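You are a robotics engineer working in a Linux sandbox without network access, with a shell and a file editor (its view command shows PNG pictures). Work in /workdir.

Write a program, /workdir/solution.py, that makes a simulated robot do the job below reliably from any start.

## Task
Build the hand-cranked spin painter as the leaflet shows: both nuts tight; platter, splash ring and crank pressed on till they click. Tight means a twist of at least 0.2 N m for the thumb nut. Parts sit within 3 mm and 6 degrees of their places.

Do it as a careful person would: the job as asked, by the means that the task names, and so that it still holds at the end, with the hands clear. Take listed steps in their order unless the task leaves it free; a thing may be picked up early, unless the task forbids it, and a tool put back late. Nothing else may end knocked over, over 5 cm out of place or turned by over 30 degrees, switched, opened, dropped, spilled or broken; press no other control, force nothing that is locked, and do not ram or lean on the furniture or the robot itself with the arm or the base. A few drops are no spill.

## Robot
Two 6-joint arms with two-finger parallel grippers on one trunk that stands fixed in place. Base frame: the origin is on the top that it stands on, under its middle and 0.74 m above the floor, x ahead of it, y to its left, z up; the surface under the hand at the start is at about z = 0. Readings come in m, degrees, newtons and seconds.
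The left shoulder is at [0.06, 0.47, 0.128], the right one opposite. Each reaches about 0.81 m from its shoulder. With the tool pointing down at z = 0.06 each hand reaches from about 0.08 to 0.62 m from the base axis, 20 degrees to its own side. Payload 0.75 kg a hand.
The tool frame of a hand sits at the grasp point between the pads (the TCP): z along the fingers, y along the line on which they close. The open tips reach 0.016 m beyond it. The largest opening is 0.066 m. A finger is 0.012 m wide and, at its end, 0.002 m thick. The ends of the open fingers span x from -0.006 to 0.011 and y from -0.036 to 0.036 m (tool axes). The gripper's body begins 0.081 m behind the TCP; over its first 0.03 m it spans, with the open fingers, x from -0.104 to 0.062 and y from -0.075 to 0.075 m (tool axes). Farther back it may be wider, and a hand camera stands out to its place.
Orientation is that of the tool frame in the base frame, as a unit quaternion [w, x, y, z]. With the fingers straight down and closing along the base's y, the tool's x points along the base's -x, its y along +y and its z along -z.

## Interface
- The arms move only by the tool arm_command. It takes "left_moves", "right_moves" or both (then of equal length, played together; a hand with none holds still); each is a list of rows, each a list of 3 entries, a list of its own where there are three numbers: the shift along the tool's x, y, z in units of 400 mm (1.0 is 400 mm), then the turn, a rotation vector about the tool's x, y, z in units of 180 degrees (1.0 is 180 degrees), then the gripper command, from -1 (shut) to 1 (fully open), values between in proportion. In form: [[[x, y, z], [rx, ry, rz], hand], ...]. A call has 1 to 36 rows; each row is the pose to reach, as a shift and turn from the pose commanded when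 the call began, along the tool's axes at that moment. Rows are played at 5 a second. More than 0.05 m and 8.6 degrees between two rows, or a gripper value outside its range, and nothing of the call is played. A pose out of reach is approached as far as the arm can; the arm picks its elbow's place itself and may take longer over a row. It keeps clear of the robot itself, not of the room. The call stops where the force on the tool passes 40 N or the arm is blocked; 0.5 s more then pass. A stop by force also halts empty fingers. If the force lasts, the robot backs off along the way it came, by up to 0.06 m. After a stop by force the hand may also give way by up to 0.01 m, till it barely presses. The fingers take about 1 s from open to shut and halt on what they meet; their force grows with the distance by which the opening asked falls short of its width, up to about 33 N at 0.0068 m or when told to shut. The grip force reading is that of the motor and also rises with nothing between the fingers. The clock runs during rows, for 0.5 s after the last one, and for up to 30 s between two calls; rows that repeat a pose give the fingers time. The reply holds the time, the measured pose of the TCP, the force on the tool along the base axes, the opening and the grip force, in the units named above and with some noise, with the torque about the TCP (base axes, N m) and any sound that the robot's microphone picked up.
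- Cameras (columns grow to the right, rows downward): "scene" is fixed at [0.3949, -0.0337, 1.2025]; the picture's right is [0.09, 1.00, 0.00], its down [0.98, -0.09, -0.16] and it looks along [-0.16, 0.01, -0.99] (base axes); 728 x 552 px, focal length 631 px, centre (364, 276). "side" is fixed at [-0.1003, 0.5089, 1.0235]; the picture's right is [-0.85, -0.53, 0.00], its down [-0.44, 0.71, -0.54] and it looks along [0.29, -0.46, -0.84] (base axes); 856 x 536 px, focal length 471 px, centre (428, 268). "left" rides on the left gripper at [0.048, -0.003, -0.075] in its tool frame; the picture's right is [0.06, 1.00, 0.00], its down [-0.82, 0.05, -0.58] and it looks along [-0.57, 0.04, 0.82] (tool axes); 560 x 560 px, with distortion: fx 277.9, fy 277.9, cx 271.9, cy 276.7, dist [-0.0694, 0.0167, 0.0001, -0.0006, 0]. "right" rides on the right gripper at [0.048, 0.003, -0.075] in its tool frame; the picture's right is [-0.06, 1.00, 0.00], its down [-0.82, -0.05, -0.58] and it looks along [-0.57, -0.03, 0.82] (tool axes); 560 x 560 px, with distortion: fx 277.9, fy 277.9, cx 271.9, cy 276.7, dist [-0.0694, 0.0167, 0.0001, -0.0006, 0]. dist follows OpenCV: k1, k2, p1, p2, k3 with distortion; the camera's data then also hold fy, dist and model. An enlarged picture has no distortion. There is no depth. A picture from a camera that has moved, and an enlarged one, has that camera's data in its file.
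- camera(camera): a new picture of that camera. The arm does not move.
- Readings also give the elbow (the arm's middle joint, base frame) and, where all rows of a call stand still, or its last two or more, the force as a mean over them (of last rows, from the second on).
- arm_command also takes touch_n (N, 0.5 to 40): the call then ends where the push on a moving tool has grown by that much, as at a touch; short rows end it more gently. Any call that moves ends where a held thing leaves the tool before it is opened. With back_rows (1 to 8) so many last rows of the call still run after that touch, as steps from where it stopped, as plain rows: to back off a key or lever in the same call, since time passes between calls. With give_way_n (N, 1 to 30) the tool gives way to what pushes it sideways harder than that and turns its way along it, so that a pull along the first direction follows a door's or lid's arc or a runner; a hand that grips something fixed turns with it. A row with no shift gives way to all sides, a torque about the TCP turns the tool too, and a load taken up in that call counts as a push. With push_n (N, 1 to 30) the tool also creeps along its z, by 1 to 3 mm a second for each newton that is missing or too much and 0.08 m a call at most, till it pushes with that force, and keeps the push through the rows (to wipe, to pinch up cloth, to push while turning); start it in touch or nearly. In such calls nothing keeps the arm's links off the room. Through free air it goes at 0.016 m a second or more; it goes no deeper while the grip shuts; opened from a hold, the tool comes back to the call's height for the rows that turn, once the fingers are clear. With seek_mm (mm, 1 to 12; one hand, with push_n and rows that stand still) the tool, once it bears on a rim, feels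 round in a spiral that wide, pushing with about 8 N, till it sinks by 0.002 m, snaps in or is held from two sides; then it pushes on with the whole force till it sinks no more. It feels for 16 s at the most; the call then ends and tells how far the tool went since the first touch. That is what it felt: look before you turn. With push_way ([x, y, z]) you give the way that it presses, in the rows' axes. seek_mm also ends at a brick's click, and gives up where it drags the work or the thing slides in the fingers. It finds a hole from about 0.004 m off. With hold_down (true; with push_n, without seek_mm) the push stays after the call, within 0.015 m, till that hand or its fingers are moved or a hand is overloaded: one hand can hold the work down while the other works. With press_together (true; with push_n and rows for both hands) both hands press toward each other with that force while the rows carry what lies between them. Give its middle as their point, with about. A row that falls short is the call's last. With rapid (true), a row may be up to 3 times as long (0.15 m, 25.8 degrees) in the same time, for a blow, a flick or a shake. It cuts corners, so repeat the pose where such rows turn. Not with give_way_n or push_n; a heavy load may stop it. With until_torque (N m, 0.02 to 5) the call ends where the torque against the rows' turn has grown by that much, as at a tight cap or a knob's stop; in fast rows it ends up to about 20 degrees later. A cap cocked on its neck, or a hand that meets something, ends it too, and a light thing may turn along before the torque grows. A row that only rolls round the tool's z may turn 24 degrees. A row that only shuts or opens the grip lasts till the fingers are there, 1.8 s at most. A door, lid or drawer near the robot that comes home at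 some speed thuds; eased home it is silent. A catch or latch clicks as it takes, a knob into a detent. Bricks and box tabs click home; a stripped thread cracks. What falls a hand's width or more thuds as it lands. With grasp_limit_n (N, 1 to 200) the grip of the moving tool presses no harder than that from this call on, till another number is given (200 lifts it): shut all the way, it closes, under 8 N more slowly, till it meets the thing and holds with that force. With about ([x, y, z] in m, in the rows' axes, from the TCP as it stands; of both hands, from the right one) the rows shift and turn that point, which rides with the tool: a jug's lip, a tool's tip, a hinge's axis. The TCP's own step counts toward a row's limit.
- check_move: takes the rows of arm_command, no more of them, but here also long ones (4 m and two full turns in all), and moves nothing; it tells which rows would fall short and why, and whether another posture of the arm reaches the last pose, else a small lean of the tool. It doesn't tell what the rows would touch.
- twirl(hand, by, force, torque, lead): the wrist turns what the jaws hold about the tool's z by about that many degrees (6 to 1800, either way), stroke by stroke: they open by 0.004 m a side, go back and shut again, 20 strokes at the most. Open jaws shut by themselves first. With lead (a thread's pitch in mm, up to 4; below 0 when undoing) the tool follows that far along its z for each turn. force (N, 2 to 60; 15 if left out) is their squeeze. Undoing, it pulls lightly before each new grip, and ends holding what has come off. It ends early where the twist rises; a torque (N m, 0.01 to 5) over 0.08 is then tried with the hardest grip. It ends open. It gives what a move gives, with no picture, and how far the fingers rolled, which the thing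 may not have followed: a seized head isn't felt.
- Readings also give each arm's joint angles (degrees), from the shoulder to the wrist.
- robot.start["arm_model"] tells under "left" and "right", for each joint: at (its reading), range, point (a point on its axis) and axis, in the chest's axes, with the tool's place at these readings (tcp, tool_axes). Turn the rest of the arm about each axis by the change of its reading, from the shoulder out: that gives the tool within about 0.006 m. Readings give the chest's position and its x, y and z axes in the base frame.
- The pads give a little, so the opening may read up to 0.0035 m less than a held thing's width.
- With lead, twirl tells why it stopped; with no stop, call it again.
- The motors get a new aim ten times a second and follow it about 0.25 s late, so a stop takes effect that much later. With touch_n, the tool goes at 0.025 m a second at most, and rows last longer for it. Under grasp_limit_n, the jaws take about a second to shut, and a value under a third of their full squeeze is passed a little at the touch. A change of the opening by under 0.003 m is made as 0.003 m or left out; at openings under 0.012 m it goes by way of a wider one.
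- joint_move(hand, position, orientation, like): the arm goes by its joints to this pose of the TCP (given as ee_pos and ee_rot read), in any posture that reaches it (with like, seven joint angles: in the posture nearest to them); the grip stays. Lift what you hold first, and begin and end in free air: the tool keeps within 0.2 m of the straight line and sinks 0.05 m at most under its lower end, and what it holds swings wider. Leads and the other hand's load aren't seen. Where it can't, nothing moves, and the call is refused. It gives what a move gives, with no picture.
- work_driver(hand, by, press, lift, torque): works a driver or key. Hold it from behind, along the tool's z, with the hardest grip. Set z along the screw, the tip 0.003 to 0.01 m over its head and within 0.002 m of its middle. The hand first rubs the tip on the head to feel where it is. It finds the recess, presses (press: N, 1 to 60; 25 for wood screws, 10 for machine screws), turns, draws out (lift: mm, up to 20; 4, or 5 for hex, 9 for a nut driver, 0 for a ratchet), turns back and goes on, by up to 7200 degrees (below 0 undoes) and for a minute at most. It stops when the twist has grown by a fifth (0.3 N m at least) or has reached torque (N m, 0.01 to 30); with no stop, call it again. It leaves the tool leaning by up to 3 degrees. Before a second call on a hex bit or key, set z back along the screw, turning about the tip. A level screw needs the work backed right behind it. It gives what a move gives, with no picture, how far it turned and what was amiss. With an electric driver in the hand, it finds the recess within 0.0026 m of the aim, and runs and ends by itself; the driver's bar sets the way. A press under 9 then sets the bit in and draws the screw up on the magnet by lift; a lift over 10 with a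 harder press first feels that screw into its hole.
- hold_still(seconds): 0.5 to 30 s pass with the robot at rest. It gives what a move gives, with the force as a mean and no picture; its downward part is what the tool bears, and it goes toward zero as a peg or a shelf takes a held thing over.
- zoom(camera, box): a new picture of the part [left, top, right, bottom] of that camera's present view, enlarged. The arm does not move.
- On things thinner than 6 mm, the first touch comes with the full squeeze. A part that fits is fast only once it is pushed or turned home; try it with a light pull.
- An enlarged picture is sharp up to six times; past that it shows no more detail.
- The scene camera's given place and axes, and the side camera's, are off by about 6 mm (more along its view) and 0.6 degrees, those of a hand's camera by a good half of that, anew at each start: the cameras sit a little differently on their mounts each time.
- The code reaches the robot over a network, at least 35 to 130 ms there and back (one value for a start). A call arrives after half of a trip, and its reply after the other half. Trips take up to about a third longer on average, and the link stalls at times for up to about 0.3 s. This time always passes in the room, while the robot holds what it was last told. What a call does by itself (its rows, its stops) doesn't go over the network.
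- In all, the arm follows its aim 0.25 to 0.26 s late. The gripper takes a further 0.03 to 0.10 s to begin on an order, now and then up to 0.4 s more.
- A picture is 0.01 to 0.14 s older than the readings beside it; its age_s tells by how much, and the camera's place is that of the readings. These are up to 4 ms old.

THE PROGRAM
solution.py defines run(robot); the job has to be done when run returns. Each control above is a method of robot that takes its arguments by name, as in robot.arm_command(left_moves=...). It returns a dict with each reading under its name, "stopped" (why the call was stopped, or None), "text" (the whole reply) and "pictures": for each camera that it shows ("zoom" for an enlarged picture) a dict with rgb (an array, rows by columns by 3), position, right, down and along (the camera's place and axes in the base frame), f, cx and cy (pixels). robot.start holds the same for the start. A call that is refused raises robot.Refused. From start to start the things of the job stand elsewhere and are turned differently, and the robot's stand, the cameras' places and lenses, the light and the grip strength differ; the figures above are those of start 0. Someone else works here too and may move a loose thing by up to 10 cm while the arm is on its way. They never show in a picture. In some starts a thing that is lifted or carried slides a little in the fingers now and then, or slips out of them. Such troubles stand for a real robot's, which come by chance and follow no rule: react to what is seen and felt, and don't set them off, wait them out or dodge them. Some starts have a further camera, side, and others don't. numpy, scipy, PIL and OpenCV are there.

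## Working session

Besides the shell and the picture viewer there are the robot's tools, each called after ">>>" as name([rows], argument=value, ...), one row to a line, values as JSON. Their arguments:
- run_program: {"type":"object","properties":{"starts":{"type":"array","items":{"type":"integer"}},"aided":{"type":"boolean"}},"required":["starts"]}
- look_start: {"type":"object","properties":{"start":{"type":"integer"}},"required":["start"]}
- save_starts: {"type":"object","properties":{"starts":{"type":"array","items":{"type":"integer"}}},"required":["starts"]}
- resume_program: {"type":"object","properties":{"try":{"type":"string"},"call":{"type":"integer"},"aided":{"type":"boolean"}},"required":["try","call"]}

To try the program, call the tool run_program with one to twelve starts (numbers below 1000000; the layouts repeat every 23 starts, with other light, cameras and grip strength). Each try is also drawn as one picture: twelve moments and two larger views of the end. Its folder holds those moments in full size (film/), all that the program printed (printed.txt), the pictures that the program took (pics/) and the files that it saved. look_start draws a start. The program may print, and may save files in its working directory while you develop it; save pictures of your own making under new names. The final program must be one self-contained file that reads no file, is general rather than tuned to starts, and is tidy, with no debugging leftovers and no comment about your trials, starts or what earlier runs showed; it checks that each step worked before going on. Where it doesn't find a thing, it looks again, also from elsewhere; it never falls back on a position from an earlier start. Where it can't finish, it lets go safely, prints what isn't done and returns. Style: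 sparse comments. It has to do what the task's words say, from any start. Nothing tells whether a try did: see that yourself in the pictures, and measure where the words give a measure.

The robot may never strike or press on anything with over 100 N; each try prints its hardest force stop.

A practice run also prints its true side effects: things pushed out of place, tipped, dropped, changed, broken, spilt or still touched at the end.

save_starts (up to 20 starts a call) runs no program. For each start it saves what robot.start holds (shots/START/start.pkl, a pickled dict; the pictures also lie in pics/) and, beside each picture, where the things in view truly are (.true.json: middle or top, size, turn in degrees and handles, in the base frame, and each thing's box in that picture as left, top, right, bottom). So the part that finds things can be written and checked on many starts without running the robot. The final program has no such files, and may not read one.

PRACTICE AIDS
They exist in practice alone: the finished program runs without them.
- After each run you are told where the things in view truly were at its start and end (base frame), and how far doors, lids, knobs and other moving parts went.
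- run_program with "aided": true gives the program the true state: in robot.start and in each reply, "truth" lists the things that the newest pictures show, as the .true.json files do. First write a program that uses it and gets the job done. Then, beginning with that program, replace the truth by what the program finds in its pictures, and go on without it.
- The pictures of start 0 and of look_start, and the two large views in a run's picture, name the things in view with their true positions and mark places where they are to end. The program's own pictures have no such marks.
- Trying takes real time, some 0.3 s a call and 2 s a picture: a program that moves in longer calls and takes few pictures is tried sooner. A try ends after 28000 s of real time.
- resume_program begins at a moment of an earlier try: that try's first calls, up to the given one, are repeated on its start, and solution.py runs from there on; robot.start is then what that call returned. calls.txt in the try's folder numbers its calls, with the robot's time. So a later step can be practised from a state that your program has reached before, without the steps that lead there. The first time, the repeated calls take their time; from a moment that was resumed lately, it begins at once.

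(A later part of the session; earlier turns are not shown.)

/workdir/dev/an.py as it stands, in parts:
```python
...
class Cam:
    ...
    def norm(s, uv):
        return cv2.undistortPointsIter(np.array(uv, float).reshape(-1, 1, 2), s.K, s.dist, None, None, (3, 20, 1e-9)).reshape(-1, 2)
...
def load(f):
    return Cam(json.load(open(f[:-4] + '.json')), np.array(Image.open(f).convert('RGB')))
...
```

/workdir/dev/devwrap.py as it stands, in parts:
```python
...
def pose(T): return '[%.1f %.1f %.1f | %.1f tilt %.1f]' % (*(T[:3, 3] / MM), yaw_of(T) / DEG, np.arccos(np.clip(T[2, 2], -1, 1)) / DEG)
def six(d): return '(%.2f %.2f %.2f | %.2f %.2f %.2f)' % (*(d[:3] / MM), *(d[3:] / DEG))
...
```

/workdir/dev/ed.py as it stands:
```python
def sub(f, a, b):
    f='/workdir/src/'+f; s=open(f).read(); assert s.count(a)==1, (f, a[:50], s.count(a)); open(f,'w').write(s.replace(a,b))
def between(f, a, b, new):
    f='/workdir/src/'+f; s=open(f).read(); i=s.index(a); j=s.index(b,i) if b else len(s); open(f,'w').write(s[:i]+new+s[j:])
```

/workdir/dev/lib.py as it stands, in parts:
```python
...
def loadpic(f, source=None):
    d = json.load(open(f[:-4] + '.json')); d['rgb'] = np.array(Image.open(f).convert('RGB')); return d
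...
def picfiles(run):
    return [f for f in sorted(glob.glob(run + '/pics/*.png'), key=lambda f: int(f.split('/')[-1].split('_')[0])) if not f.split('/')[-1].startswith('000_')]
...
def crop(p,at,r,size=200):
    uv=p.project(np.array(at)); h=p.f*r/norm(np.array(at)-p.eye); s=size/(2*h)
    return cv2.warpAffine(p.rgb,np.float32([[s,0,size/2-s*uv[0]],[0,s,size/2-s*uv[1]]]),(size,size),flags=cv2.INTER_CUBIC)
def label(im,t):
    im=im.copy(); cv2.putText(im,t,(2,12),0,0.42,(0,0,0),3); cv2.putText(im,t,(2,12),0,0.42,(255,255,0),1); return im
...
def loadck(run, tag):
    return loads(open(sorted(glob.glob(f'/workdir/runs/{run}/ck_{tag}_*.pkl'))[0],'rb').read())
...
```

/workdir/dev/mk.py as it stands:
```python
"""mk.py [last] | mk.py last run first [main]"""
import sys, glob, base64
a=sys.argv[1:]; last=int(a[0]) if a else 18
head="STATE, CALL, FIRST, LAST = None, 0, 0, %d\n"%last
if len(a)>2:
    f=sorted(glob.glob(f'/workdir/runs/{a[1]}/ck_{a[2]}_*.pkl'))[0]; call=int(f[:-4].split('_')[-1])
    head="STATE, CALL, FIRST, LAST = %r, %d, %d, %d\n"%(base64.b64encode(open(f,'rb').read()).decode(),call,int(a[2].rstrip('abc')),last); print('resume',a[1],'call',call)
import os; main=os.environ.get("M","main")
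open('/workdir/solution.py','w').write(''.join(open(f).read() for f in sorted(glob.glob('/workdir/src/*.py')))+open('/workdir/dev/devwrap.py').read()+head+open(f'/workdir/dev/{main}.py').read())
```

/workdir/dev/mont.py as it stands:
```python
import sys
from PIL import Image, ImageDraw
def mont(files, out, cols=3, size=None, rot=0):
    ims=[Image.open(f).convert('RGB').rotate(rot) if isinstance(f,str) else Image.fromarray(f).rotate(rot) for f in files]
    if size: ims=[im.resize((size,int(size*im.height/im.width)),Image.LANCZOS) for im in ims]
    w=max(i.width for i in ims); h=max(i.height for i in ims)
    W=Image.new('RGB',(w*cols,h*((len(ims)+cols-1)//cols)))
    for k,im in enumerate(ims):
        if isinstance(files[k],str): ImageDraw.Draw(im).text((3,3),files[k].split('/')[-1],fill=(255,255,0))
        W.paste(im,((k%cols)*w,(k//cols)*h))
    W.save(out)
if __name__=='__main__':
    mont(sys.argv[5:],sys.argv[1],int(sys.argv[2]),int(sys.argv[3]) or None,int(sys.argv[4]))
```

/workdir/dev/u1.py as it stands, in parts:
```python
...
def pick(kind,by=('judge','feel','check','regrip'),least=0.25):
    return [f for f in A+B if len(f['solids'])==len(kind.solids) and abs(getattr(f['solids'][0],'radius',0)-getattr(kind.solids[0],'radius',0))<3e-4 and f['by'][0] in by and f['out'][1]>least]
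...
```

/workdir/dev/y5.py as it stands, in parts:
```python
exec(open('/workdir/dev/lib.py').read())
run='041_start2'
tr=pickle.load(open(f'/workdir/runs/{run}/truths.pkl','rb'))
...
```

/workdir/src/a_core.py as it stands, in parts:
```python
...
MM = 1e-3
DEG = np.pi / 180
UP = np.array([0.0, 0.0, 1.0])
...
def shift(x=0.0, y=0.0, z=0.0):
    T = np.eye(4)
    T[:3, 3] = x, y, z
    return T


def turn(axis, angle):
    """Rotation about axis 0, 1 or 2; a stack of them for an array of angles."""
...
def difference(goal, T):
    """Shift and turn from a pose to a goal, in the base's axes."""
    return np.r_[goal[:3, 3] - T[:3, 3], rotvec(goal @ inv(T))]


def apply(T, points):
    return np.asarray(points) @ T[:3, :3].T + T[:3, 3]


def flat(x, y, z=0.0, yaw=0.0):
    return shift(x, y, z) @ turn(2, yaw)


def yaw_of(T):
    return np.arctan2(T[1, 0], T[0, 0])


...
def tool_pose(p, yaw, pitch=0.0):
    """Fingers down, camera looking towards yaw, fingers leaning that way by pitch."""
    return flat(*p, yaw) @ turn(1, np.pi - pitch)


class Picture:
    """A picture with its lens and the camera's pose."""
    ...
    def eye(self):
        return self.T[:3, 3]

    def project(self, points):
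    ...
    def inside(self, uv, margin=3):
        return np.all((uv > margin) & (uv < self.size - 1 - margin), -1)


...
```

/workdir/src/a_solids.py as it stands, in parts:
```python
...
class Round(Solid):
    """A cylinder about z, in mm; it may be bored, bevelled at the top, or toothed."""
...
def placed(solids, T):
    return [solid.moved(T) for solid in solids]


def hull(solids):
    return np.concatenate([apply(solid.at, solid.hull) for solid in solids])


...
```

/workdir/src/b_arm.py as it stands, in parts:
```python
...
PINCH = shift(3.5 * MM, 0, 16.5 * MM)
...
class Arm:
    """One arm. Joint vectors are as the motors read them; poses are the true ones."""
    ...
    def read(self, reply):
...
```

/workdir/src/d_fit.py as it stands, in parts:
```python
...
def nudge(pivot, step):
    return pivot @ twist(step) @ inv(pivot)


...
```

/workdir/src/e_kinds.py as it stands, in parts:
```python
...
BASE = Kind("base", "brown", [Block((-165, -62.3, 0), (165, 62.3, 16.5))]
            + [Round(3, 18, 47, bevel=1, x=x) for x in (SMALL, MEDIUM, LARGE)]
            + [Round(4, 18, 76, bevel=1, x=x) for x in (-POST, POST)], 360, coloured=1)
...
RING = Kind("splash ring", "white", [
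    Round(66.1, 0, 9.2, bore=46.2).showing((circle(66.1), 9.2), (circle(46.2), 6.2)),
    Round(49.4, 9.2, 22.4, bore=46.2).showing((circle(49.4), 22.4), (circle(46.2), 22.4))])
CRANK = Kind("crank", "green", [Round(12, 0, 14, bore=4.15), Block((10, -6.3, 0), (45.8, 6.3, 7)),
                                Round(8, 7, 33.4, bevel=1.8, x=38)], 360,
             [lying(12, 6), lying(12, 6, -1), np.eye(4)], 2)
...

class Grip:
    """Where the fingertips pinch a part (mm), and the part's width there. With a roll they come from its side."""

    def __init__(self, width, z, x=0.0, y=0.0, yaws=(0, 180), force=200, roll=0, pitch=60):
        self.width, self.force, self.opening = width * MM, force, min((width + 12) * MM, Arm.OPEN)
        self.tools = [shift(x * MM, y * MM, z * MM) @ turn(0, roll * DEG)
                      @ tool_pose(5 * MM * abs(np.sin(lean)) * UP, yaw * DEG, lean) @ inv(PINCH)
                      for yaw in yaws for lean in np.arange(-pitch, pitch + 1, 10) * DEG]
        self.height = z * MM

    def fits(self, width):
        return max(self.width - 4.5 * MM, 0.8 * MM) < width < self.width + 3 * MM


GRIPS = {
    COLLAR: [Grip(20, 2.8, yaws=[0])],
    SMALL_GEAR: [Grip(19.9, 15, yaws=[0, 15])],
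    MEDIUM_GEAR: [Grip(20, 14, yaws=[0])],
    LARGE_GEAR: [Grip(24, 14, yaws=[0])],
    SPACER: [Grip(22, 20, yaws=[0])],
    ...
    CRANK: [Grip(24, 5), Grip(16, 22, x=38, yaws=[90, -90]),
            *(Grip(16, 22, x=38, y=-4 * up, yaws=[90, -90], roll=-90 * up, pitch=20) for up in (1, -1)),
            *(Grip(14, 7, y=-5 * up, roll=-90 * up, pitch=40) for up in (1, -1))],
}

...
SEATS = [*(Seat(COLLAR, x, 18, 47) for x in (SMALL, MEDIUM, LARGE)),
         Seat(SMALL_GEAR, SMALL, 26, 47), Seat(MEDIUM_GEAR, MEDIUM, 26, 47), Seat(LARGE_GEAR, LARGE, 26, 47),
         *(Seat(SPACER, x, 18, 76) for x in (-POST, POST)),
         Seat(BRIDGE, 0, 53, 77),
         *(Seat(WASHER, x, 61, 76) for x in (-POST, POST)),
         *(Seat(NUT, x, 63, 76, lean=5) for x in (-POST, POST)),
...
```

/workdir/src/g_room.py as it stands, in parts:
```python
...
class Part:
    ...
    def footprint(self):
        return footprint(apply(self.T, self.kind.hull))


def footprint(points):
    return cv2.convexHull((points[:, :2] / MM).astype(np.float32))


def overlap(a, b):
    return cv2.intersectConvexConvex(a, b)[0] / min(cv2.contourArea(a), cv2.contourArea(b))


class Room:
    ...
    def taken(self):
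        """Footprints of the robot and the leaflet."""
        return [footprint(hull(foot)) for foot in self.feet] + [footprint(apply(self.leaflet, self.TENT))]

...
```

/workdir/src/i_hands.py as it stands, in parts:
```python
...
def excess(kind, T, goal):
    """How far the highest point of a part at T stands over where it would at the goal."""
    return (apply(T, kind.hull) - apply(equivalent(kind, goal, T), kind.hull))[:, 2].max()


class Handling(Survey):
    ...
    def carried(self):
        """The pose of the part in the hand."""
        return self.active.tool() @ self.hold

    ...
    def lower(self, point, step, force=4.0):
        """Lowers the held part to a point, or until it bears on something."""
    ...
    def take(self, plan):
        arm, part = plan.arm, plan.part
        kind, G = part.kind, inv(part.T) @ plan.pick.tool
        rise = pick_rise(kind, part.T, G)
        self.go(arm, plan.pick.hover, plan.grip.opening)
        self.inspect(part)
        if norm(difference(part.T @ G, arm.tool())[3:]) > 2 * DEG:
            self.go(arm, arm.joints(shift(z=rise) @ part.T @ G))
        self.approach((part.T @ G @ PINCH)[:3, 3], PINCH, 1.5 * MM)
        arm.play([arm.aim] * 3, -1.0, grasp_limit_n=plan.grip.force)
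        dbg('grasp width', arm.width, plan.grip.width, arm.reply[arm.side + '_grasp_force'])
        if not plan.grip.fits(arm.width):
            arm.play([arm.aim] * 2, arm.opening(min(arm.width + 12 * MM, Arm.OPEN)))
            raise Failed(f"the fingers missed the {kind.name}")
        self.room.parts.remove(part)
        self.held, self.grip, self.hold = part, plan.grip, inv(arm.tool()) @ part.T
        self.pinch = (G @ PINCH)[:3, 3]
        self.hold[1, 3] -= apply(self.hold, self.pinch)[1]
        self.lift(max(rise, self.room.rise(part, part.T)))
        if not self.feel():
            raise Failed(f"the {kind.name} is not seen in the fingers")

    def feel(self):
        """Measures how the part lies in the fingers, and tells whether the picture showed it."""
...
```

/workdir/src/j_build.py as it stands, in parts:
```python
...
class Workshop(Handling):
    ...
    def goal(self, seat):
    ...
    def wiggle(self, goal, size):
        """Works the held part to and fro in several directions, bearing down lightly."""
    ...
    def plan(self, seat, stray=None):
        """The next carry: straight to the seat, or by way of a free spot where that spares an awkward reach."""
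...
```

```bash
cd /workdir/dev; python - <<'E'
from ed import *
between('e_kinds.py', 'class Grip:', '    def fits', '''class Grip:
    """Where the fingertips pinch a part (mm), and the part's width there. With a roll they come from its side."""

    def __init__(self, width, z, x=0.0, y=0.0, yaws=(0, 180), force=200, rolls=(0,), pitch=60, faces=None):
        self.width, self.force, self.opening = width * MM, force, min((width + 12) * MM, Arm.OPEN)
        self.height, self.faces = z * MM, faces
        self.tools = [shift(x * MM, y * MM, z * MM) @ turn(0, roll * DEG)
                      @ tool_pose(5 * MM * abs(np.sin(lean)) * UP, yaw * DEG, lean) @ inv(PINCH)
                      for roll in rolls for yaw in yaws for lean in np.arange(-pitch, pitch + 1, 10) * DEG]

''')
sub('e_kinds.py', """            *(Grip(16, 22, x=38, y=-4 * up, yaws=[90, -90], roll=-90 * up, pitch=20) for up in (1, -1)),
            *(Grip(14, 7, y=-5 * up, roll=-90 * up, pitch=40) for up in (1, -1))],
""", """            *(Grip(16, 22, x=38, y=-4 * up, yaws=[90, -90], rolls=[-90 * up], pitch=20) for up in (1, -1)),
            *(Grip(14, 7, y=-5 * up, rolls=np.array([-90, -75, -105]) * up, pitch=40, faces=UP) for up in (1, -1))],
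""")
sub('i_hands.py', """        self.hold[1, 3] -= apply(self.hold, self.pinch)[1]
""", """        if plan.grip.faces is not None:
            normal = self.hold[:3, :3] @ plan.grip.faces
            self.hold = nudge(PINCH, [0, 0, 0, *np.cross(normal, [0, np.sign(normal[1]), 0])]) @ self.hold
        self.hold[1, 3] -= apply(self.hold, self.pinch)[1]
""")
E
cat > y6.py <<'E'
exec(open('/workdir/dev/lib.py').read())
def dbg(*a): pass
ws=loadck('041_start2','17'); ws.search=lambda *a:None; rng=np.random.default_rng(int(sys.argv[1])); room=ws.room
part=[p for p in room.parts if p.kind is CRANK][0]; part.score=1; T0=part.T.copy(); sp=list(room.spread); out=[]
t0=time.time()
for n in range(1000):
    if time.time()-t0>float(sys.argv[2]): break
    if n:
        room.leaflet=flat(0.522,rng.uniform(-0.02,0.04),0,rng.uniform(-3,3)*DEG)
        x,y=(rng.uniform(0.45,0.67),rng.uniform(-0.55,-0.22)) if n%2 else (rng.uniform(-0.03,0.45),rng.uniform(-0.6,-0.15))
        T=flat(x,y,0,rng.uniform(0,6.283))@shift(-0.017)@CRANK.rests[rng.integers(2)]
        part.T=T
        if norm(T[:2,3]-(0.06,-0.47))>0.645 or any(overlap(footprint(hull(placed([Round(45,0,10,x=17)],flat(*T[:2,3],0,yaw_of(T))))),o)>0 for o in room.taken()+[p.footprint for p in room.parts if p is not part]): continue
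    room.spread=sp+[part.T[1,3]]; start=part.T.copy(); res=[]; t=time.time()
    for k in range(4):
        room.tried=[]
        try: p=ws.plan(SEATS[17])
        except Failed as e: res.append('FAIL'); break
        res.append('g%d:%.0f'%(GRIPS[CRANK].index(p.grip),p.pick.cost+p.place.cost))
        if p.seat: break
        p.part.T=p.goal
    print(pose(start),'%+d'%np.sign(start[2,1]),'%.0f'%(room.leaflet[1,3]/MM),res,'%.0fs'%(time.time()-t),flush=True)
E
python y6.py 0 240 > /tmp/a.txt & python y6.py 1 240 > /tmp/b.txt; wait; head -1 /tmp/a.txt; cat /tmp/a.txt /tmp/b.txt | wc -l; cat /tmp/a.txt /tmp/b.txt | grep FAIL; cat /tmp/a.txt /tmp/b.txt | grep -o "\['.*\]" | sed 's/:[0-9]*//g' | sort | uniq -c
```

```text
[653.2 -251.5 12.0 | -6.5 tilt 90.0] +1 31 ['g4:5', 'g1:20', 'g0:0'] 9s
78
     34 ['g1', 'g0']
      4 ['g2', 'g1', 'g0']
      5 ['g3', 'g1', 'g0']
     16 ['g4', 'g1', 'g0']
     19 ['g5', 'g1', 'g0']
```

```bash
cd /workdir/dev; python - <<'E'
from ed import *
between('j_build.py', """            self.lower(aim + max(seat.depth - 4.5 * MM, MM) * UP, 2.2 * MM, 3.0)""", """            misses.append(""", """            for wiggling in (False, True):
                if wiggling:
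                    self.wiggle(goal, 0.8)
                    aim[:2] = self.carried[:2, 3]
                self.lower(aim + max(seat.depth - 4.5 * MM, MM) * UP, 2.2 * MM, 3.0)
                self.feel()
                height = excess(kind, self.carried, goal)
                dbg('peck' + 'W' * wiggling, (aim - goal[:3, 3])[:2] / MM, six(difference(self.carried, goal)), '%.1f' % ((height - seat.depth) / MM), self.active.force)
                if height < max(seat.depth - 2.4 * MM, 4 * MM):
                    return goal
                if kind is RING or height > seat.depth + (1.2 * MM if misses else -0.5 * MM):
                    break
""")
E
timeout 300 python fuzz.py 041_start2 14 3 0.02 | tail -5; python mk.py; python names.py
```

```text
TROUBLE the hand met something on its way down ['fit', 'bring', 'enter', 'approach']
crank: the hand met something on its way down
TROUBLE the hand met something on its way down ['fit', 'bring', 'enter', 'approach']
crank: the hand met something on its way down
seat 17 271 24
undefined set()
attrs set()
unused {'inverted', 'persistent_load', 'run', 'persistent_id'}
```

>>> run_program(starts=[2,5], aided=true)

```text
start 2: the program ran to its end; ended at 1478 s after 1371 calls; force stops 0; side effects: none; picture: runs/042_start2/film.png
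truly, at the start (base frame, m): spinner base middle [0.297, 0.025, 0.038], turned -89.0 degrees; axle collar middle [0.209, -0.299, 0.004], turned 65.0 degrees; axle collar middle [0.235, -0.372, 0.004], turned -33.0 degrees; axle collar middle [0.51, -0.325, 0.004], turned -143.0 degrees; large gear middle [0.393, -0.219, 0.026], turned -90.0 degrees; medium gear middle [0.341, -0.34, 0.013], turned -40.0 degrees; small gear middle [0.412, -0.427, 0.03], turned -13.0 degrees; bridge plate middle [0.143, -0.071, 0.009], turned 87.0 degrees; long spacer middle [0.52, -0.242, 0.018], turned 147.0 degrees; washer middle [0.479, -0.052, 0.014], turned -103.0 degrees; long spacer middle [0.307, -0.221, 0.018], turned 155.0 degrees; washer middle [0.467, -0.103, 0.014], turned -103.0 degrees; splash tub middle [0.077, 0.198, 0.028], turned 11.0 degrees; small blank canvas middle [0.533, 0.376, 0.009], turned 131.0 degrees; thumb nut middle [0.215, 0.276, 0.007], turned -123.0 degrees; thumb nut middle [0.477, 0.051, 0.007], turned 28.0 degrees
truly, at the end (base frame, m): spinner base middle [0.283, 0.018, 0.038], turned -91.0 degrees; axle collar middle [0.284, 0.077, 0.022], turned -99.0 degrees; large gear middle [0.282, -0.049, 0.052], turned -104.0 degrees; medium gear middle [0.283, 0.032, 0.039], turned 74.0 degrees; small gear middle [0.284, 0.077, 0.056], turned 41.0 degrees; bridge plate middle [0.283, 0.018, 0.061], turned -91.0 degrees; long spacer middle [0.28, -0.127, 0.035], turned 117.0 degrees; washer middle [0.286, 0.163, 0.062], turned -146.0 degrees; long spacer middle [0.286, 0.163, 0.035], turned 171.0 degrees; washer middle [0.28, -0.127, 0.062], turned -159.0 degrees; splash tub middle [0.284, 0.078, 0.089], turned 86.0 degrees; small blank canvas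 middle [0.284, 0.077, 0.1], turned -6.0 degrees; thumb nut middle [0.286, 0.163, 0.069], turned -23.0 degrees; thumb nut middle [0.28, -0.127, 0.069], turned -144.0 degrees; platter middle [0.284, 0.077, 0.089], turned 174.0 degrees; splash ring middle [0.284, 0.078, 0.122], turned 11.0 degrees
done 1476.4 2634

start 5: the program ran to its end; ended at 872 s after 839 calls; force stops 0; side effects: none; picture: runs/042_start5/film.png
truly, at the start (base frame, m): spinner base middle [0.297, -0.089, 0.038], turned -89.0 degrees; axle collar middle [0.496, -0.288, 0.004], turned 1.0 degrees; axle collar middle [0.37, -0.518, 0.004], turned 38.0 degrees; axle collar middle [0.294, -0.48, 0.004], turned 55.0 degrees; large gear middle [0.573, -0.395, 0.026], turned 167.0 degrees; medium gear middle [0.433, -0.36, 0.013], turned 2.0 degrees; small gear middle [0.222, -0.383, 0.03], turned -179.0 degrees; bridge plate middle [0.425, -0.079, 0.02], turned -90.0 degrees; long spacer middle [0.315, -0.303, 0.018], turned -36.0 degrees; washer middle [0.494, -0.172, 0.014], turned -86.0 degrees; long spacer middle [0.169, -0.004, 0.018], turned 155.0 degrees; washer middle [0.498, -0.224, 0.014], turned -86.0 degrees; splash tub middle [0.274, 0.212, 0.028], turned -77.0 degrees; small blank canvas middle [0.06, 0.097, 0.009], turned 172.0 degrees; thumb nut middle [0.487, -0.013, 0.007], turned 151.0 degrees; thumb nut middle [0.384, 0.141, 0.007], turned 98.0 degrees
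truly, at the end (base frame, m): spinner base middle [0.286, -0.087, 0.038], turned -84.0 degrees; axle collar middle [0.293, -0.153, 0.022], turned -110.0 degrees; axle collar middle [0.285, -0.073, 0.022], turned 120.0 degrees; axle collar middle [0.28, -0.028, 0.022], turned 121.0 degrees; large gear middle [0.292, -0.153, 0.052], turned -165.0 degrees; medium gear middle [0.285, -0.073, 0.039], turned 43.0 degrees; small gear middle [0.28, -0.028, 0.056], turned -115.0 degrees; bridge plate middle [0.286, -0.087, 0.061], turned -84.0 degrees; washer middle [0.271, 0.058, 0.062], turned -49.0 degrees; long spacer middle [0.272, 0.058, 0.035], turned -136.0 degrees; washer middle [0.301, -0.231, 0.062], turned -115.0 degrees; splash tub middle [0.274, 0.212, 0.028], turned -77.0 degrees; small blank canvas middle [0.06, 0.097, 0.009], turned 172.0 degrees; thumb nut middle [0.487, -0.013, 0.007], turned 151.0 degrees; thumb nut middle [0.271, 0.058, 0.069], turned 36.0 degrees; platter middle [0.124, 0.264, 0.013], turned 90.0 degrees
thumb nut: the thumb nut was not where it had been seen
thumb nut: a pose is out of reach
thumb nut: a pose is out of reach
thumb nut: a pose is out of reach
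GAVE UP 12
12 aise Failed("a pose is out of reach")
<run_path>.Failed: a pose is out of reach
```

```bash
cd /workdir; python - <<'E'
import pickle
tr=pickle.load(open('runs/042_start2/truths.pkl','rb'))
print([(n,t) for n,_,ts in tr for t in ts if t['name']=='crank'][-1:])
E
grep -E '====|TROUBLE|peck|check|heard|plan |grasp w|tighten' runs/042_start2/dbg.txt | cut -c1-170 | sed -n '/seat 17/,$p'; grep -h 'peck' runs/042_start*/dbg.txt | grep -B1 peckW | cut -c1-120; echo; grep -E '====|TROUBLE|peck|check|heard|plan |grasp w|tighten|inspect' runs/042_start5/dbg.txt | cut -c1-170 | sed -n '/seat 12/,$p'; tail -30 runs/042_start5/dbg.txt | cut -c1-150
```

```text
[]
1263 ==== seat 17 crank real 2458 clock 1366.2
1263 plan crank [654.3 -250.3 12.0 | -6.7 tilt 90.0] relay [380.0 -270.0 12.0 | -0.0 tilt 90.0] right 26.1 4.2 1.8 [16. 51. 49. 11. 63. 27.] [ 27.   6. 127.  15.  30.  23
1274 grasp width 0.0135 0.014 33.6
1289 plan crank [379.8 -270.2 12.0 | -0.0 tilt 90.0] relay [380.0 -270.0 -0.0 | -75.0 tilt 0.0] right 20.3 13.0 7.1 [   1.   25.  114.   62.   65. -122.] [ 23.  41.  75. 
1298 grasp width 0.0145 0.016 33.4
1315 plan crank [379.2 -270.5 -0.0 | -75.0 tilt 0.0] direct right 0.1 0.1 0.0 [ 32.  16. 110.   3.  56. -70.] [ 61.  27.  78.   2.  77. -24.]
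1328 grasp width 0.0228 0.024 33.0
1343 peck [0. 0.] (-0.03 0.13 7.59 | -0.28 0.15 -0.01) -4.2 [-0.2  0.4  0.7]
1351    [arm_command] heard: snap
1356 check crank (-0.13 -0.00 -0.20 | 0.06 0.12 -0.05) 0.70 0.83 excess -0.2
 199 peck [-0.75  0.  ] (0.06 0.00 28.39 | 0.83 -0.27 0.21) -0.5 [4.2 7.8 4.3]
 206 peckW [-1.04 -1.67] (-1.06 -1.53 25.22 | -0.42 0.25 0.06) -3.7 [-2.5 -3.2  1.3]
--
 296 peck [-0.5 -0.5] (-0.02 -0.35 28.48 | -0.30 0.25 0.38) -0.4 [4.  4.3 2.7]
 301 peckW [ 0.81 -0.48] (0.76 -0.37 23.31 | 0.12 -0.29 0.19) -5.6 [0.1 0.4 2.3]
--
 362 peck [-0.75  0.  ] (-0.88 0.73 21.30 | 0.48 -0.25 0.16) 0.5 [ 4.1 10.6  3.3]
 365 peckW [1.77 0.42] (1.80 0.49 21.32 | -0.06 0.08 0.35) 0.3 [3.2 7.  6.5]
--
 150 peck [0. 0.] (0.29 -0.41 28.31 | -0.51 0.31 0.19) -0.6 [2.5 6.2 4.7]
 154 peckW [ 0.25 -1.18] (0.21 -0.77 24.85 | 0.14 -0.01 0.38) -4.1 [1.3 3.7 0.4]
--
 308 peck [0.  0.5] (-0.28 0.70 21.47 | -0.50 0.20 0.62) 0.6 [3.6 6.9 3. ]
 312 peckW [1.   0.99] (1.35 2.14 21.27 | 0.32 -0.10 0.47) 0.4 [3.1 4.2 7.7]
 337 peck [-0.25  0.5 ] (0.52 1.59 21.34 | 0.92 -0.44 0.48) 0.6 [1.3 5.1 4.8]
 341 peckW [1.8  1.33] (1.83 1.32 21.48 | 0.00 -0.01 0.40) 0.5 [4.  5.7 6. ]
 352 peck [-0.25  0.5 ] (-0.88 0.70 21.25 | 0.33 -0.25 0.13) 0.4 [3.3 6.1 3. ]
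 356 peckW [ 0.68 -0.1 ] (0.38 -0.79 17.05 | -0.53 -0.05 0.52) -3.8 [2.6 4.3 1.6]
--
 577 peck [0. 0.] (0.06 -0.61 22.24 | 0.04 0.06 0.89) -1.6 [-1.  -0.2  4. ]
 579 peckW [-1.01 -1.47] (-1.02 -1.56 17.49 | -0.96 0.32 0.27) -3.7 [ 1.2  2.9 -2.2]
--
 711 peck [-0.25 -0.25] (0.52 -0.39 13.17 | -0.48 -1.48 0.05) 0.5 [ 2.2 -5.7  3.7]
 717 peckW [0.57 1.09] (0.69 1.24 7.13 | -0.20 0.31 0.35) -5.8 [ 2.7 -3.8  4.6]

 833 ==== seat 12 thumb nut real 1549 clock 861.0
 833 plan thumb nut [274.9 56.1 63.1 | -52.4 tilt 0.0] direct right 4.2 3.2 1.0 [68. 50. 39.  2. 92.  0.] [ 44.   3. 116.   2.  62.  98.]
 839       fit 175 inspect pic 241 (-0.64 0.21 0.00 | 0.00 0.00 13.23) 0.76
 839 inspect thumb nut [274.3 56.3 63.1 | -39.2 tilt 0.0] 0.76 0.00
 839 TROUBLE the thumb nut was not where it had been seen
 839 TROUBLE a pose is out of reach
 839 TROUBLE a pose is out of reach
 839 TROUBLE a pose is out of reach
 839 TROUBLE a pose is out of reach
 839 TROUBLE a pose is out of reach
 839 GAVE UP
 839 Traceback (most recent call last):
  File "solution.py", line 2075, in run
    try: ws.persist(SEATS[k])
         ~~~~~~~~~~^^^^^^^^^^
  File "solution.py", line 1988, in persist
    raise Failed(f"the {seat.kind.name} could not be fitted")
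<run_path>.Failed: the thumb nut could not be fitted

During handling of the above exception, another exception occurred:

Traceback (most recent call last):
  File "solution.py", line 2077, in run
    print('GAVE UP', k); dbg('GAVE UP'); ws.free_hand()
                                         ~~~~~~~~~~~~^^
  File "solution.py", line 1586, in free_hand
    return self.lift(HOVER) if arm and arm.tool()[2, 3] < 0.15 else None
           ~~~~~~~~~^^^^^^^
  File "solution.py", line 1503, in lift
    arm.glide(top, PINCH)
    ~~~~~~~~~^^^^^^^^^^^^
  File "solution.py", line 514, in glide
    self.play(self.shifted(np.linspace(0, best, 2 + int(norm(best) / 0.012))[1:]))
    ~~~~~~~~~^^^^^^^^^^^^^^^^^^^^^^^^^^^^^^^^^^^^^^^^^^^^^^^^^^^^^^^^^^^^^^^^^^^^^
  File "solution.py", line 444, in play
    raise Failed("a pose is out of reach")
<run_path>.Failed: a pose is out of reach
```

View /workdir/runs/042_start2/film.png

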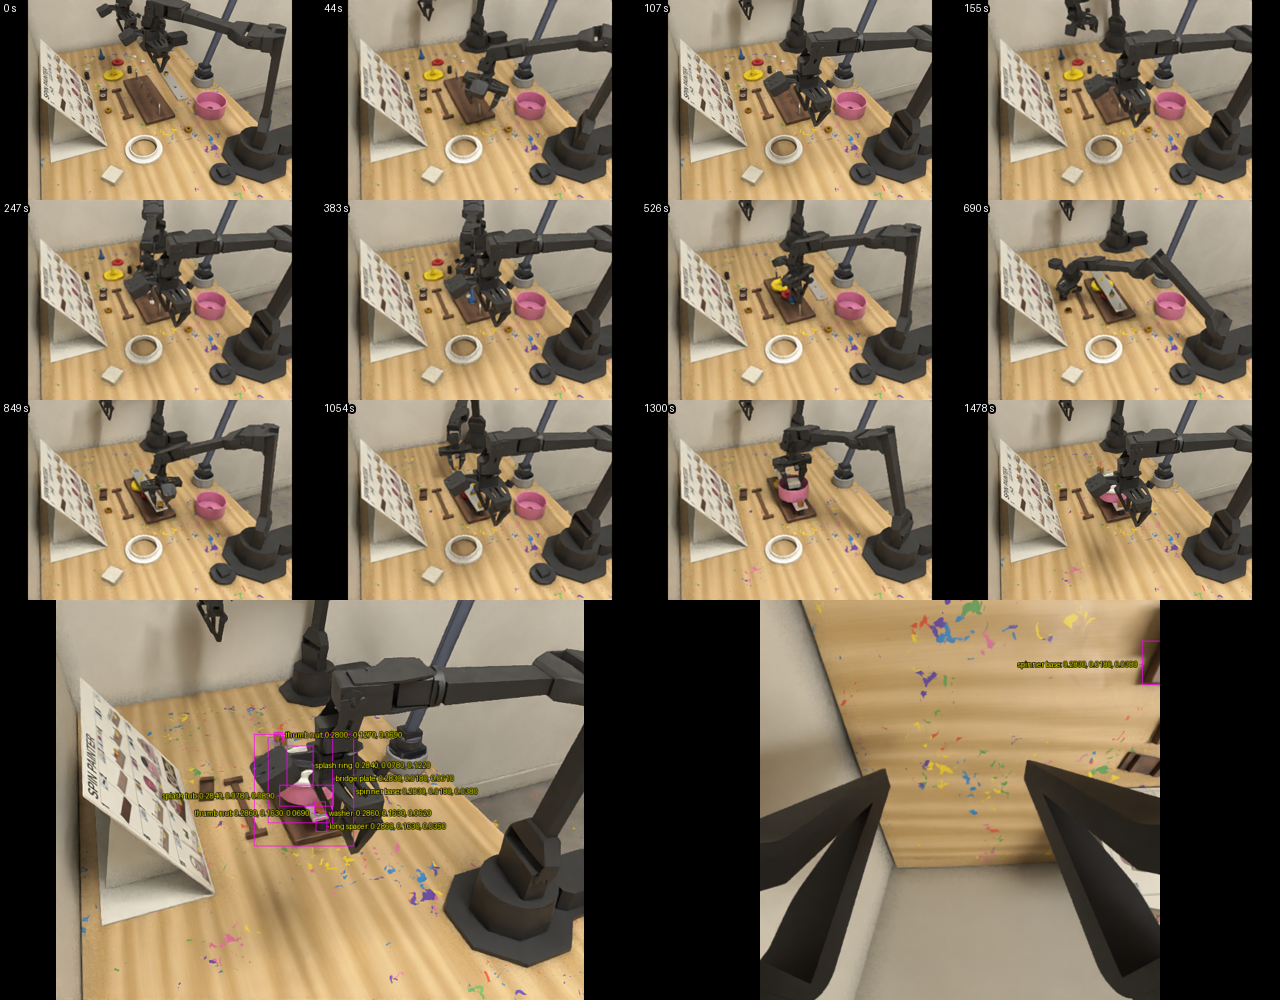

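```bash
cd /workdir/dev; cat > last.py <<'E'
"""last.py run...: the finished build, from the last fixed-camera pictures"""
exec(open('/workdir/dev/lib.py').read())
ims=[]
for run in sys.argv[1:]:
    R='/workdir/runs/'+run; fs=picfiles(R)[-30:]; ws=loadck(run,'18'); at=ws.part(BASE).T[:3,3]+0.06*UP; best={}
    for f in fs:
        p=Picture(loadpic(f),'x')
        if p.eye[2]>0.8 and p.inside(p.project(at+np.array([[0,0.1,0],[0,-0.1,0]]))).all():
            k=round(p.eye[0],1)
            if k not in best or p.f>best[k].f: best[k]=p
    ims+=[label(crop(p,at,0.2,450),run) for p in best.values()]
mont(ims,'/workdir/v/f.png',min(len(ims),4))
E
python last.py 042_start2; python - <<'E'
import pickle
tr=pickle.load(open('/workdir/runs/042_start2/truths.pkl','rb'))
print([len(ts) for n,_,ts in tr[-30:]], {t['name'] for n,_,ts in tr for t in ts})
E
```

```text
[16, 16, 16, 16, 16, 16, 16, 16, 16, 16, 16, 16, 16, 16, 16, 16, 16, 16, 16, 16, 16, 16, 16, 16, 16, 16, 16, 16, 16, 16] {'bridge plate', 'large gear', 'thumb nut', 'small gear', 'axle collar', 'long spacer', 'platter', 'splash tub', 'medium gear', 'washer', 'spinner base', 'splash ring', 'small blank canvas'}Traceback (most recent call last):
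  File "/workdir/dev/last.py", line 12, in <module>
    mont(ims,'/workdir/v/f.png',min(len(ims),4))
    ~~~~^^^^^^^^^^^^^^^^^^^^^^^^^^^^^^^^^^^^^^^^
  File "/workdir/dev/mont.py", line 6, in mont
    w=max(i.width for i in ims); h=max(i.height for i in ims)
ValueError: max() iterable argument is empty
```

View /workdir/v/f.png

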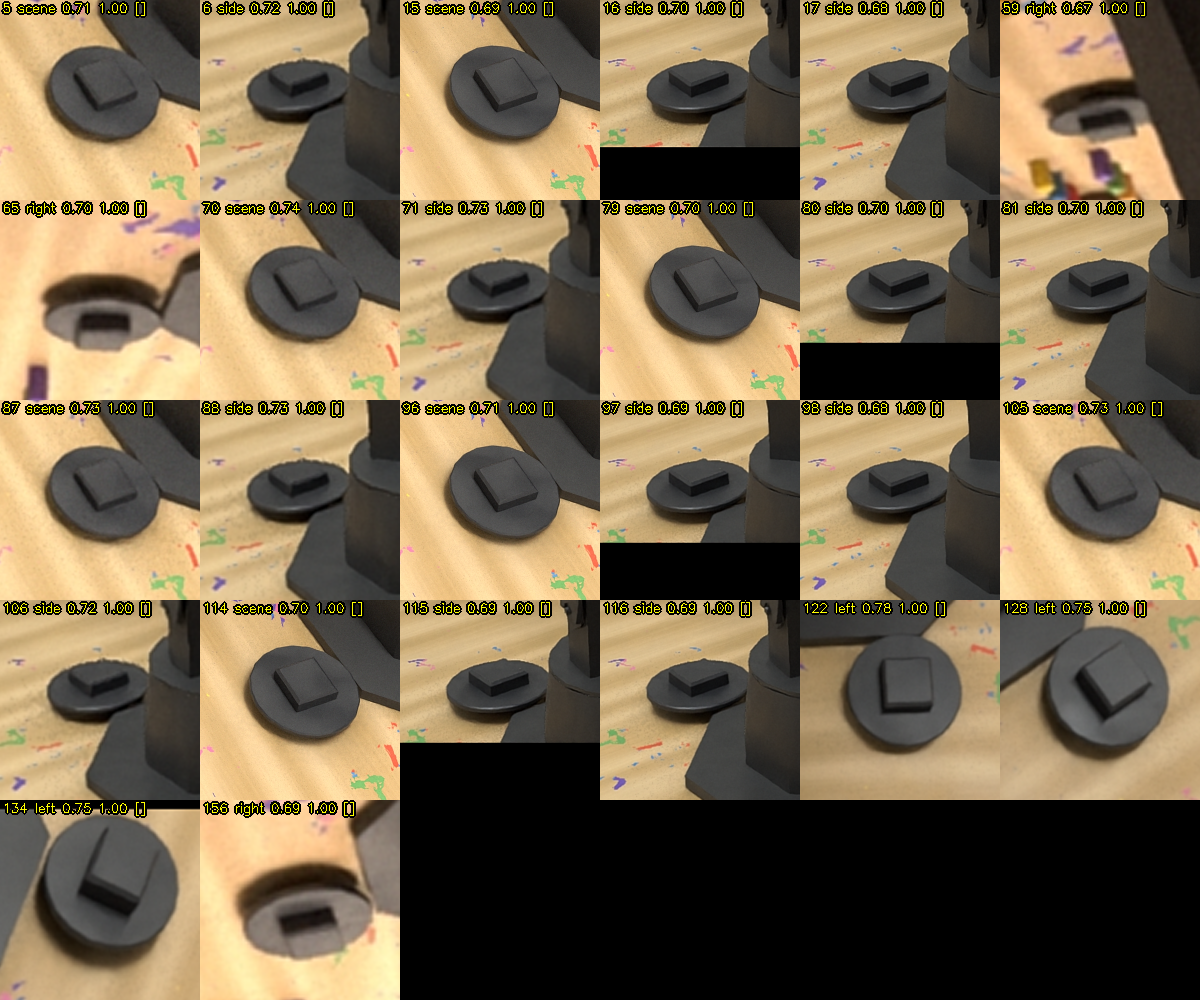

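```bash
cd /workdir; ls runs/042_start2/pics/*.png | wc -l; ls runs/042_start2/pics/*.png | sed 's/.*\///' | sort -n | tail -5; python - <<'E'
import pickle
st,log=pickle.load(open('/workdir/runs/042_start2/log.pkl','rb')); print(sum(n in('camera','zoom') for n,_,_ in log))
E
ls runs/042_start2/film | head -20; ls runs/041_start2/pics/*.png | wc -l
```

```text
351
1428_zoom.png
1429_zoom.png
1430_zoom.png
1431_zoom.png
1432_zoom.png
347
00_0s.png
01_44s.png
02_107s.png
03_155s.png
04_247s.png
05_383s.png
06_526s.png
07_690s.png
08_849s.png
09_1054s.png
10_1300s.png
11_1478s.png
557
```

```bash
cd /workdir/dev; cat ../runs/042_start2/pics/1428_zoom.json; python - <<'E'
exec(open('/workdir/dev/lib.py').read())
ws=loadck('042_start2','18'); print([ (p.kind.name,pose(p.T)) for p in ws.room.parts if p.kind in (BASE,CRANK)]); print(glob.glob('/workdir/runs/042_start2/ck_18*'))
for f in picfiles('/workdir/runs/042_start2')[-16:]:
    p=Picture(loadpic(f),'x'); print(f[-14:],p.eye,p.f,p.size,p.project(ws.part(BASE).T[:3,3]))
E
```

```text
{"position": [0.5712, 0.8798, 0.6845], "right": [-0.932, 0.3624, 0.0], "down": [0.2206, 0.5673, -0.7934], "along": [-0.2875, -0.7395, -0.6087], "f": 1979.5, "cx": -292.9, "cy": -232.9, "age_s": 0.075}[('base', '[284.5 14.0 0.0 | -91.1 tilt 0.0]'), ('crank', '[282.9 -52.8 66.0 | -91.2 tilt 0.0]')]
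['/workdir/runs/042_start2/ck_18_1356.pkl']
1416_right.png [ 0.28 -0.1   0.2 ] 277.9 [560 560] [277.6  251.15]
/1417_zoom.png [ 0.28 -0.1   0.2 ] 546.3 [560 560] [285.46 442.12]
1419_scene.png [0.57 0.88 0.68] 696.1 [728 552] [335.07 268.56]
/1420_side.png [-0.67  0.99  0.52] 736.3 [856 536] [467.39 314.73]
/1421_zoom.png [0.57 0.88 0.68] 1971.8 [728 552] [717.77 516.44]
/1422_zoom.png [0.57 0.88 0.68] 1971.8 [728 552] [717.77 132.64]
/1423_zoom.png [0.57 0.88 0.68] 1971.8 [728 552] [ 717.77 -249.96]
/1424_zoom.png [0.57 0.88 0.68] 1971.8 [728 552] [173.87 516.44]
/1425_zoom.png [0.57 0.88 0.68] 1971.8 [728 552] [173.87 132.64]
/1426_zoom.png [0.57 0.88 0.68] 1971.8 [728 552] [ 173.87 -249.96]
/1427_zoom.png [0.57 0.88 0.68] 1979.5 [728 552] [-374.24  132.06]
/1428_zoom.png [0.57 0.88 0.68] 1979.5 [728 552] [-374.24 -253.14]
/1429_zoom.png [-0.67  0.99  0.52] 1612.0 [856 536] [750.14 281.1 ]
/1430_zoom.png [-0.67  0.99  0.52] 1612.0 [856 536] [750.14  52.2 ]
/1431_zoom.png [-0.67  0.99  0.52] 1612.0 [856 536] [178.74 281.1 ]
/1432_zoom.png [-0.67  0.99  0.52] 1612.0 [856 536] [178.74  52.2 ]
```

```bash
cd /workdir/dev; cat > last.py <<'E'
"""last.py run...: the finished build, from the last pictures"""
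exec(open('/workdir/dev/lib.py').read())
ims=[]
for run in sys.argv[1:]:
    R='/workdir/runs/'+run; fs=picfiles(R)[-18:]; ws=loadck(run,'18'); at=ws.part(BASE).T[:3,3]+0.06*UP; best={}
    for f in fs:
        p=Picture(loadpic(f),'x'); k=tuple(p.eye.round(1)); n=p.inside(p.project(at+np.array([[0,0.1,0],[0,-0.1,0],[0,0,0]]))).sum()
        if norm(p.eye-at)<0.3: best[k]=(0,0,p)
        elif (n,p.f)>best.get(k,(0,0))[:2]: best[k]=(n,p.f,p)
    ims+=[label(crop(p,at,0.2,400) if n else cv2.resize(p.rgb,(400,400)),run) for n,_,p in list(best.values())[-3:]]
mont(ims,'/workdir/v/f.png',min(len(ims),3))
E
python last.py 042_start2
```

```text
(no output)
```

View /workdir/v/f.png

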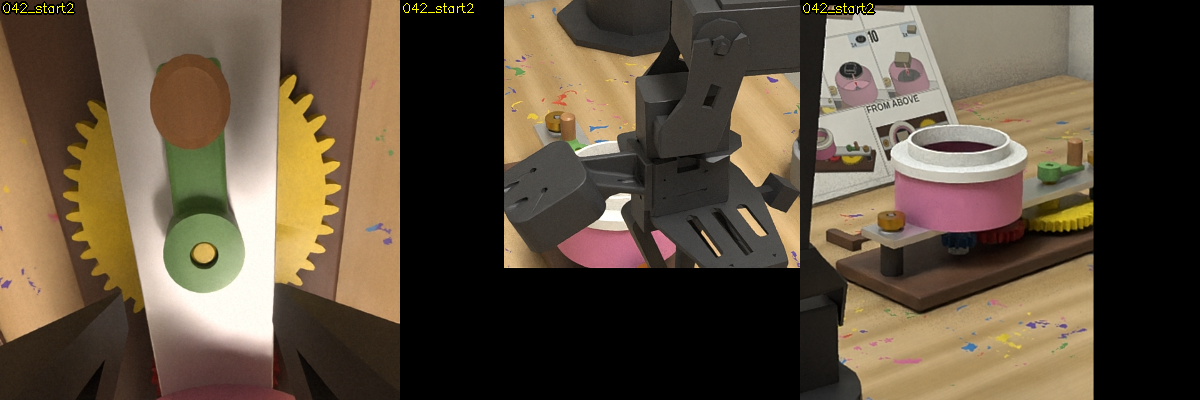

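```bash
cd /workdir; ls; wc -l src/*; ls dev | head -100; ls runs | tail -20
```

```text
dev
pics
runs
shots
solution.py
src
start0
v
  152 src/a_core.py
  161 src/a_solids.py
  242 src/b_arm.py
   97 src/c_calib.py
   94 src/d_fit.py
  120 src/e_kinds.py
  154 src/f_find.py
  237 src/g_room.py
  167 src/h_survey.py
  171 src/i_hands.py
  393 src/j_build.py
 1988 total
an.py
ba.py
base0.py
c1.py
calrun.py
col.pkl
d1.py
d2.py
d3.py
devwrap.py
dims.py
e1.py
e10.py
e11.py
e12.py
e2.py
e3.py
e4.py
e5.py
e6.py
e7.py
e8.py
e9.py
ed.py
f1.py
f2.py
fitk.py
fuzz.py
g1.py
g2.py
g3.pkl
g3.py
g4.py
h1.py
h2.py
kin0.py
l1.py
l2.py
l3.py
last.py
lg.py
lib.py
m1.py
m2.py
main.py
mk.py
mont.py
names.py
q1.py
q2.py
q3.py
q4.py
q5.py
q6.py
r1.py
r2.py
r3.py
s.sh
stiff.py
t1.py
t2.py
t3.py
t4.py
t5.py
t6.py
tq.py
tune.py
u1.py
u2.py
u3.py
vf.py
w1.py
w2.py
w3.py
x1.py
x2.py
x3.py
x4.py
x5.py
x6.py
y1.py
y2.py
y3.py
y4.py
y5.py
y6.py
033_start0
033_start6
034_start0
034_start6
035_start0
035_start1
036_start0
036_start1
037_start0
037_start1
038_start0
038_start1
039_start2
039_start3
040_start2
040_start3
041_start2
041_start4
042_start2
042_start5
```

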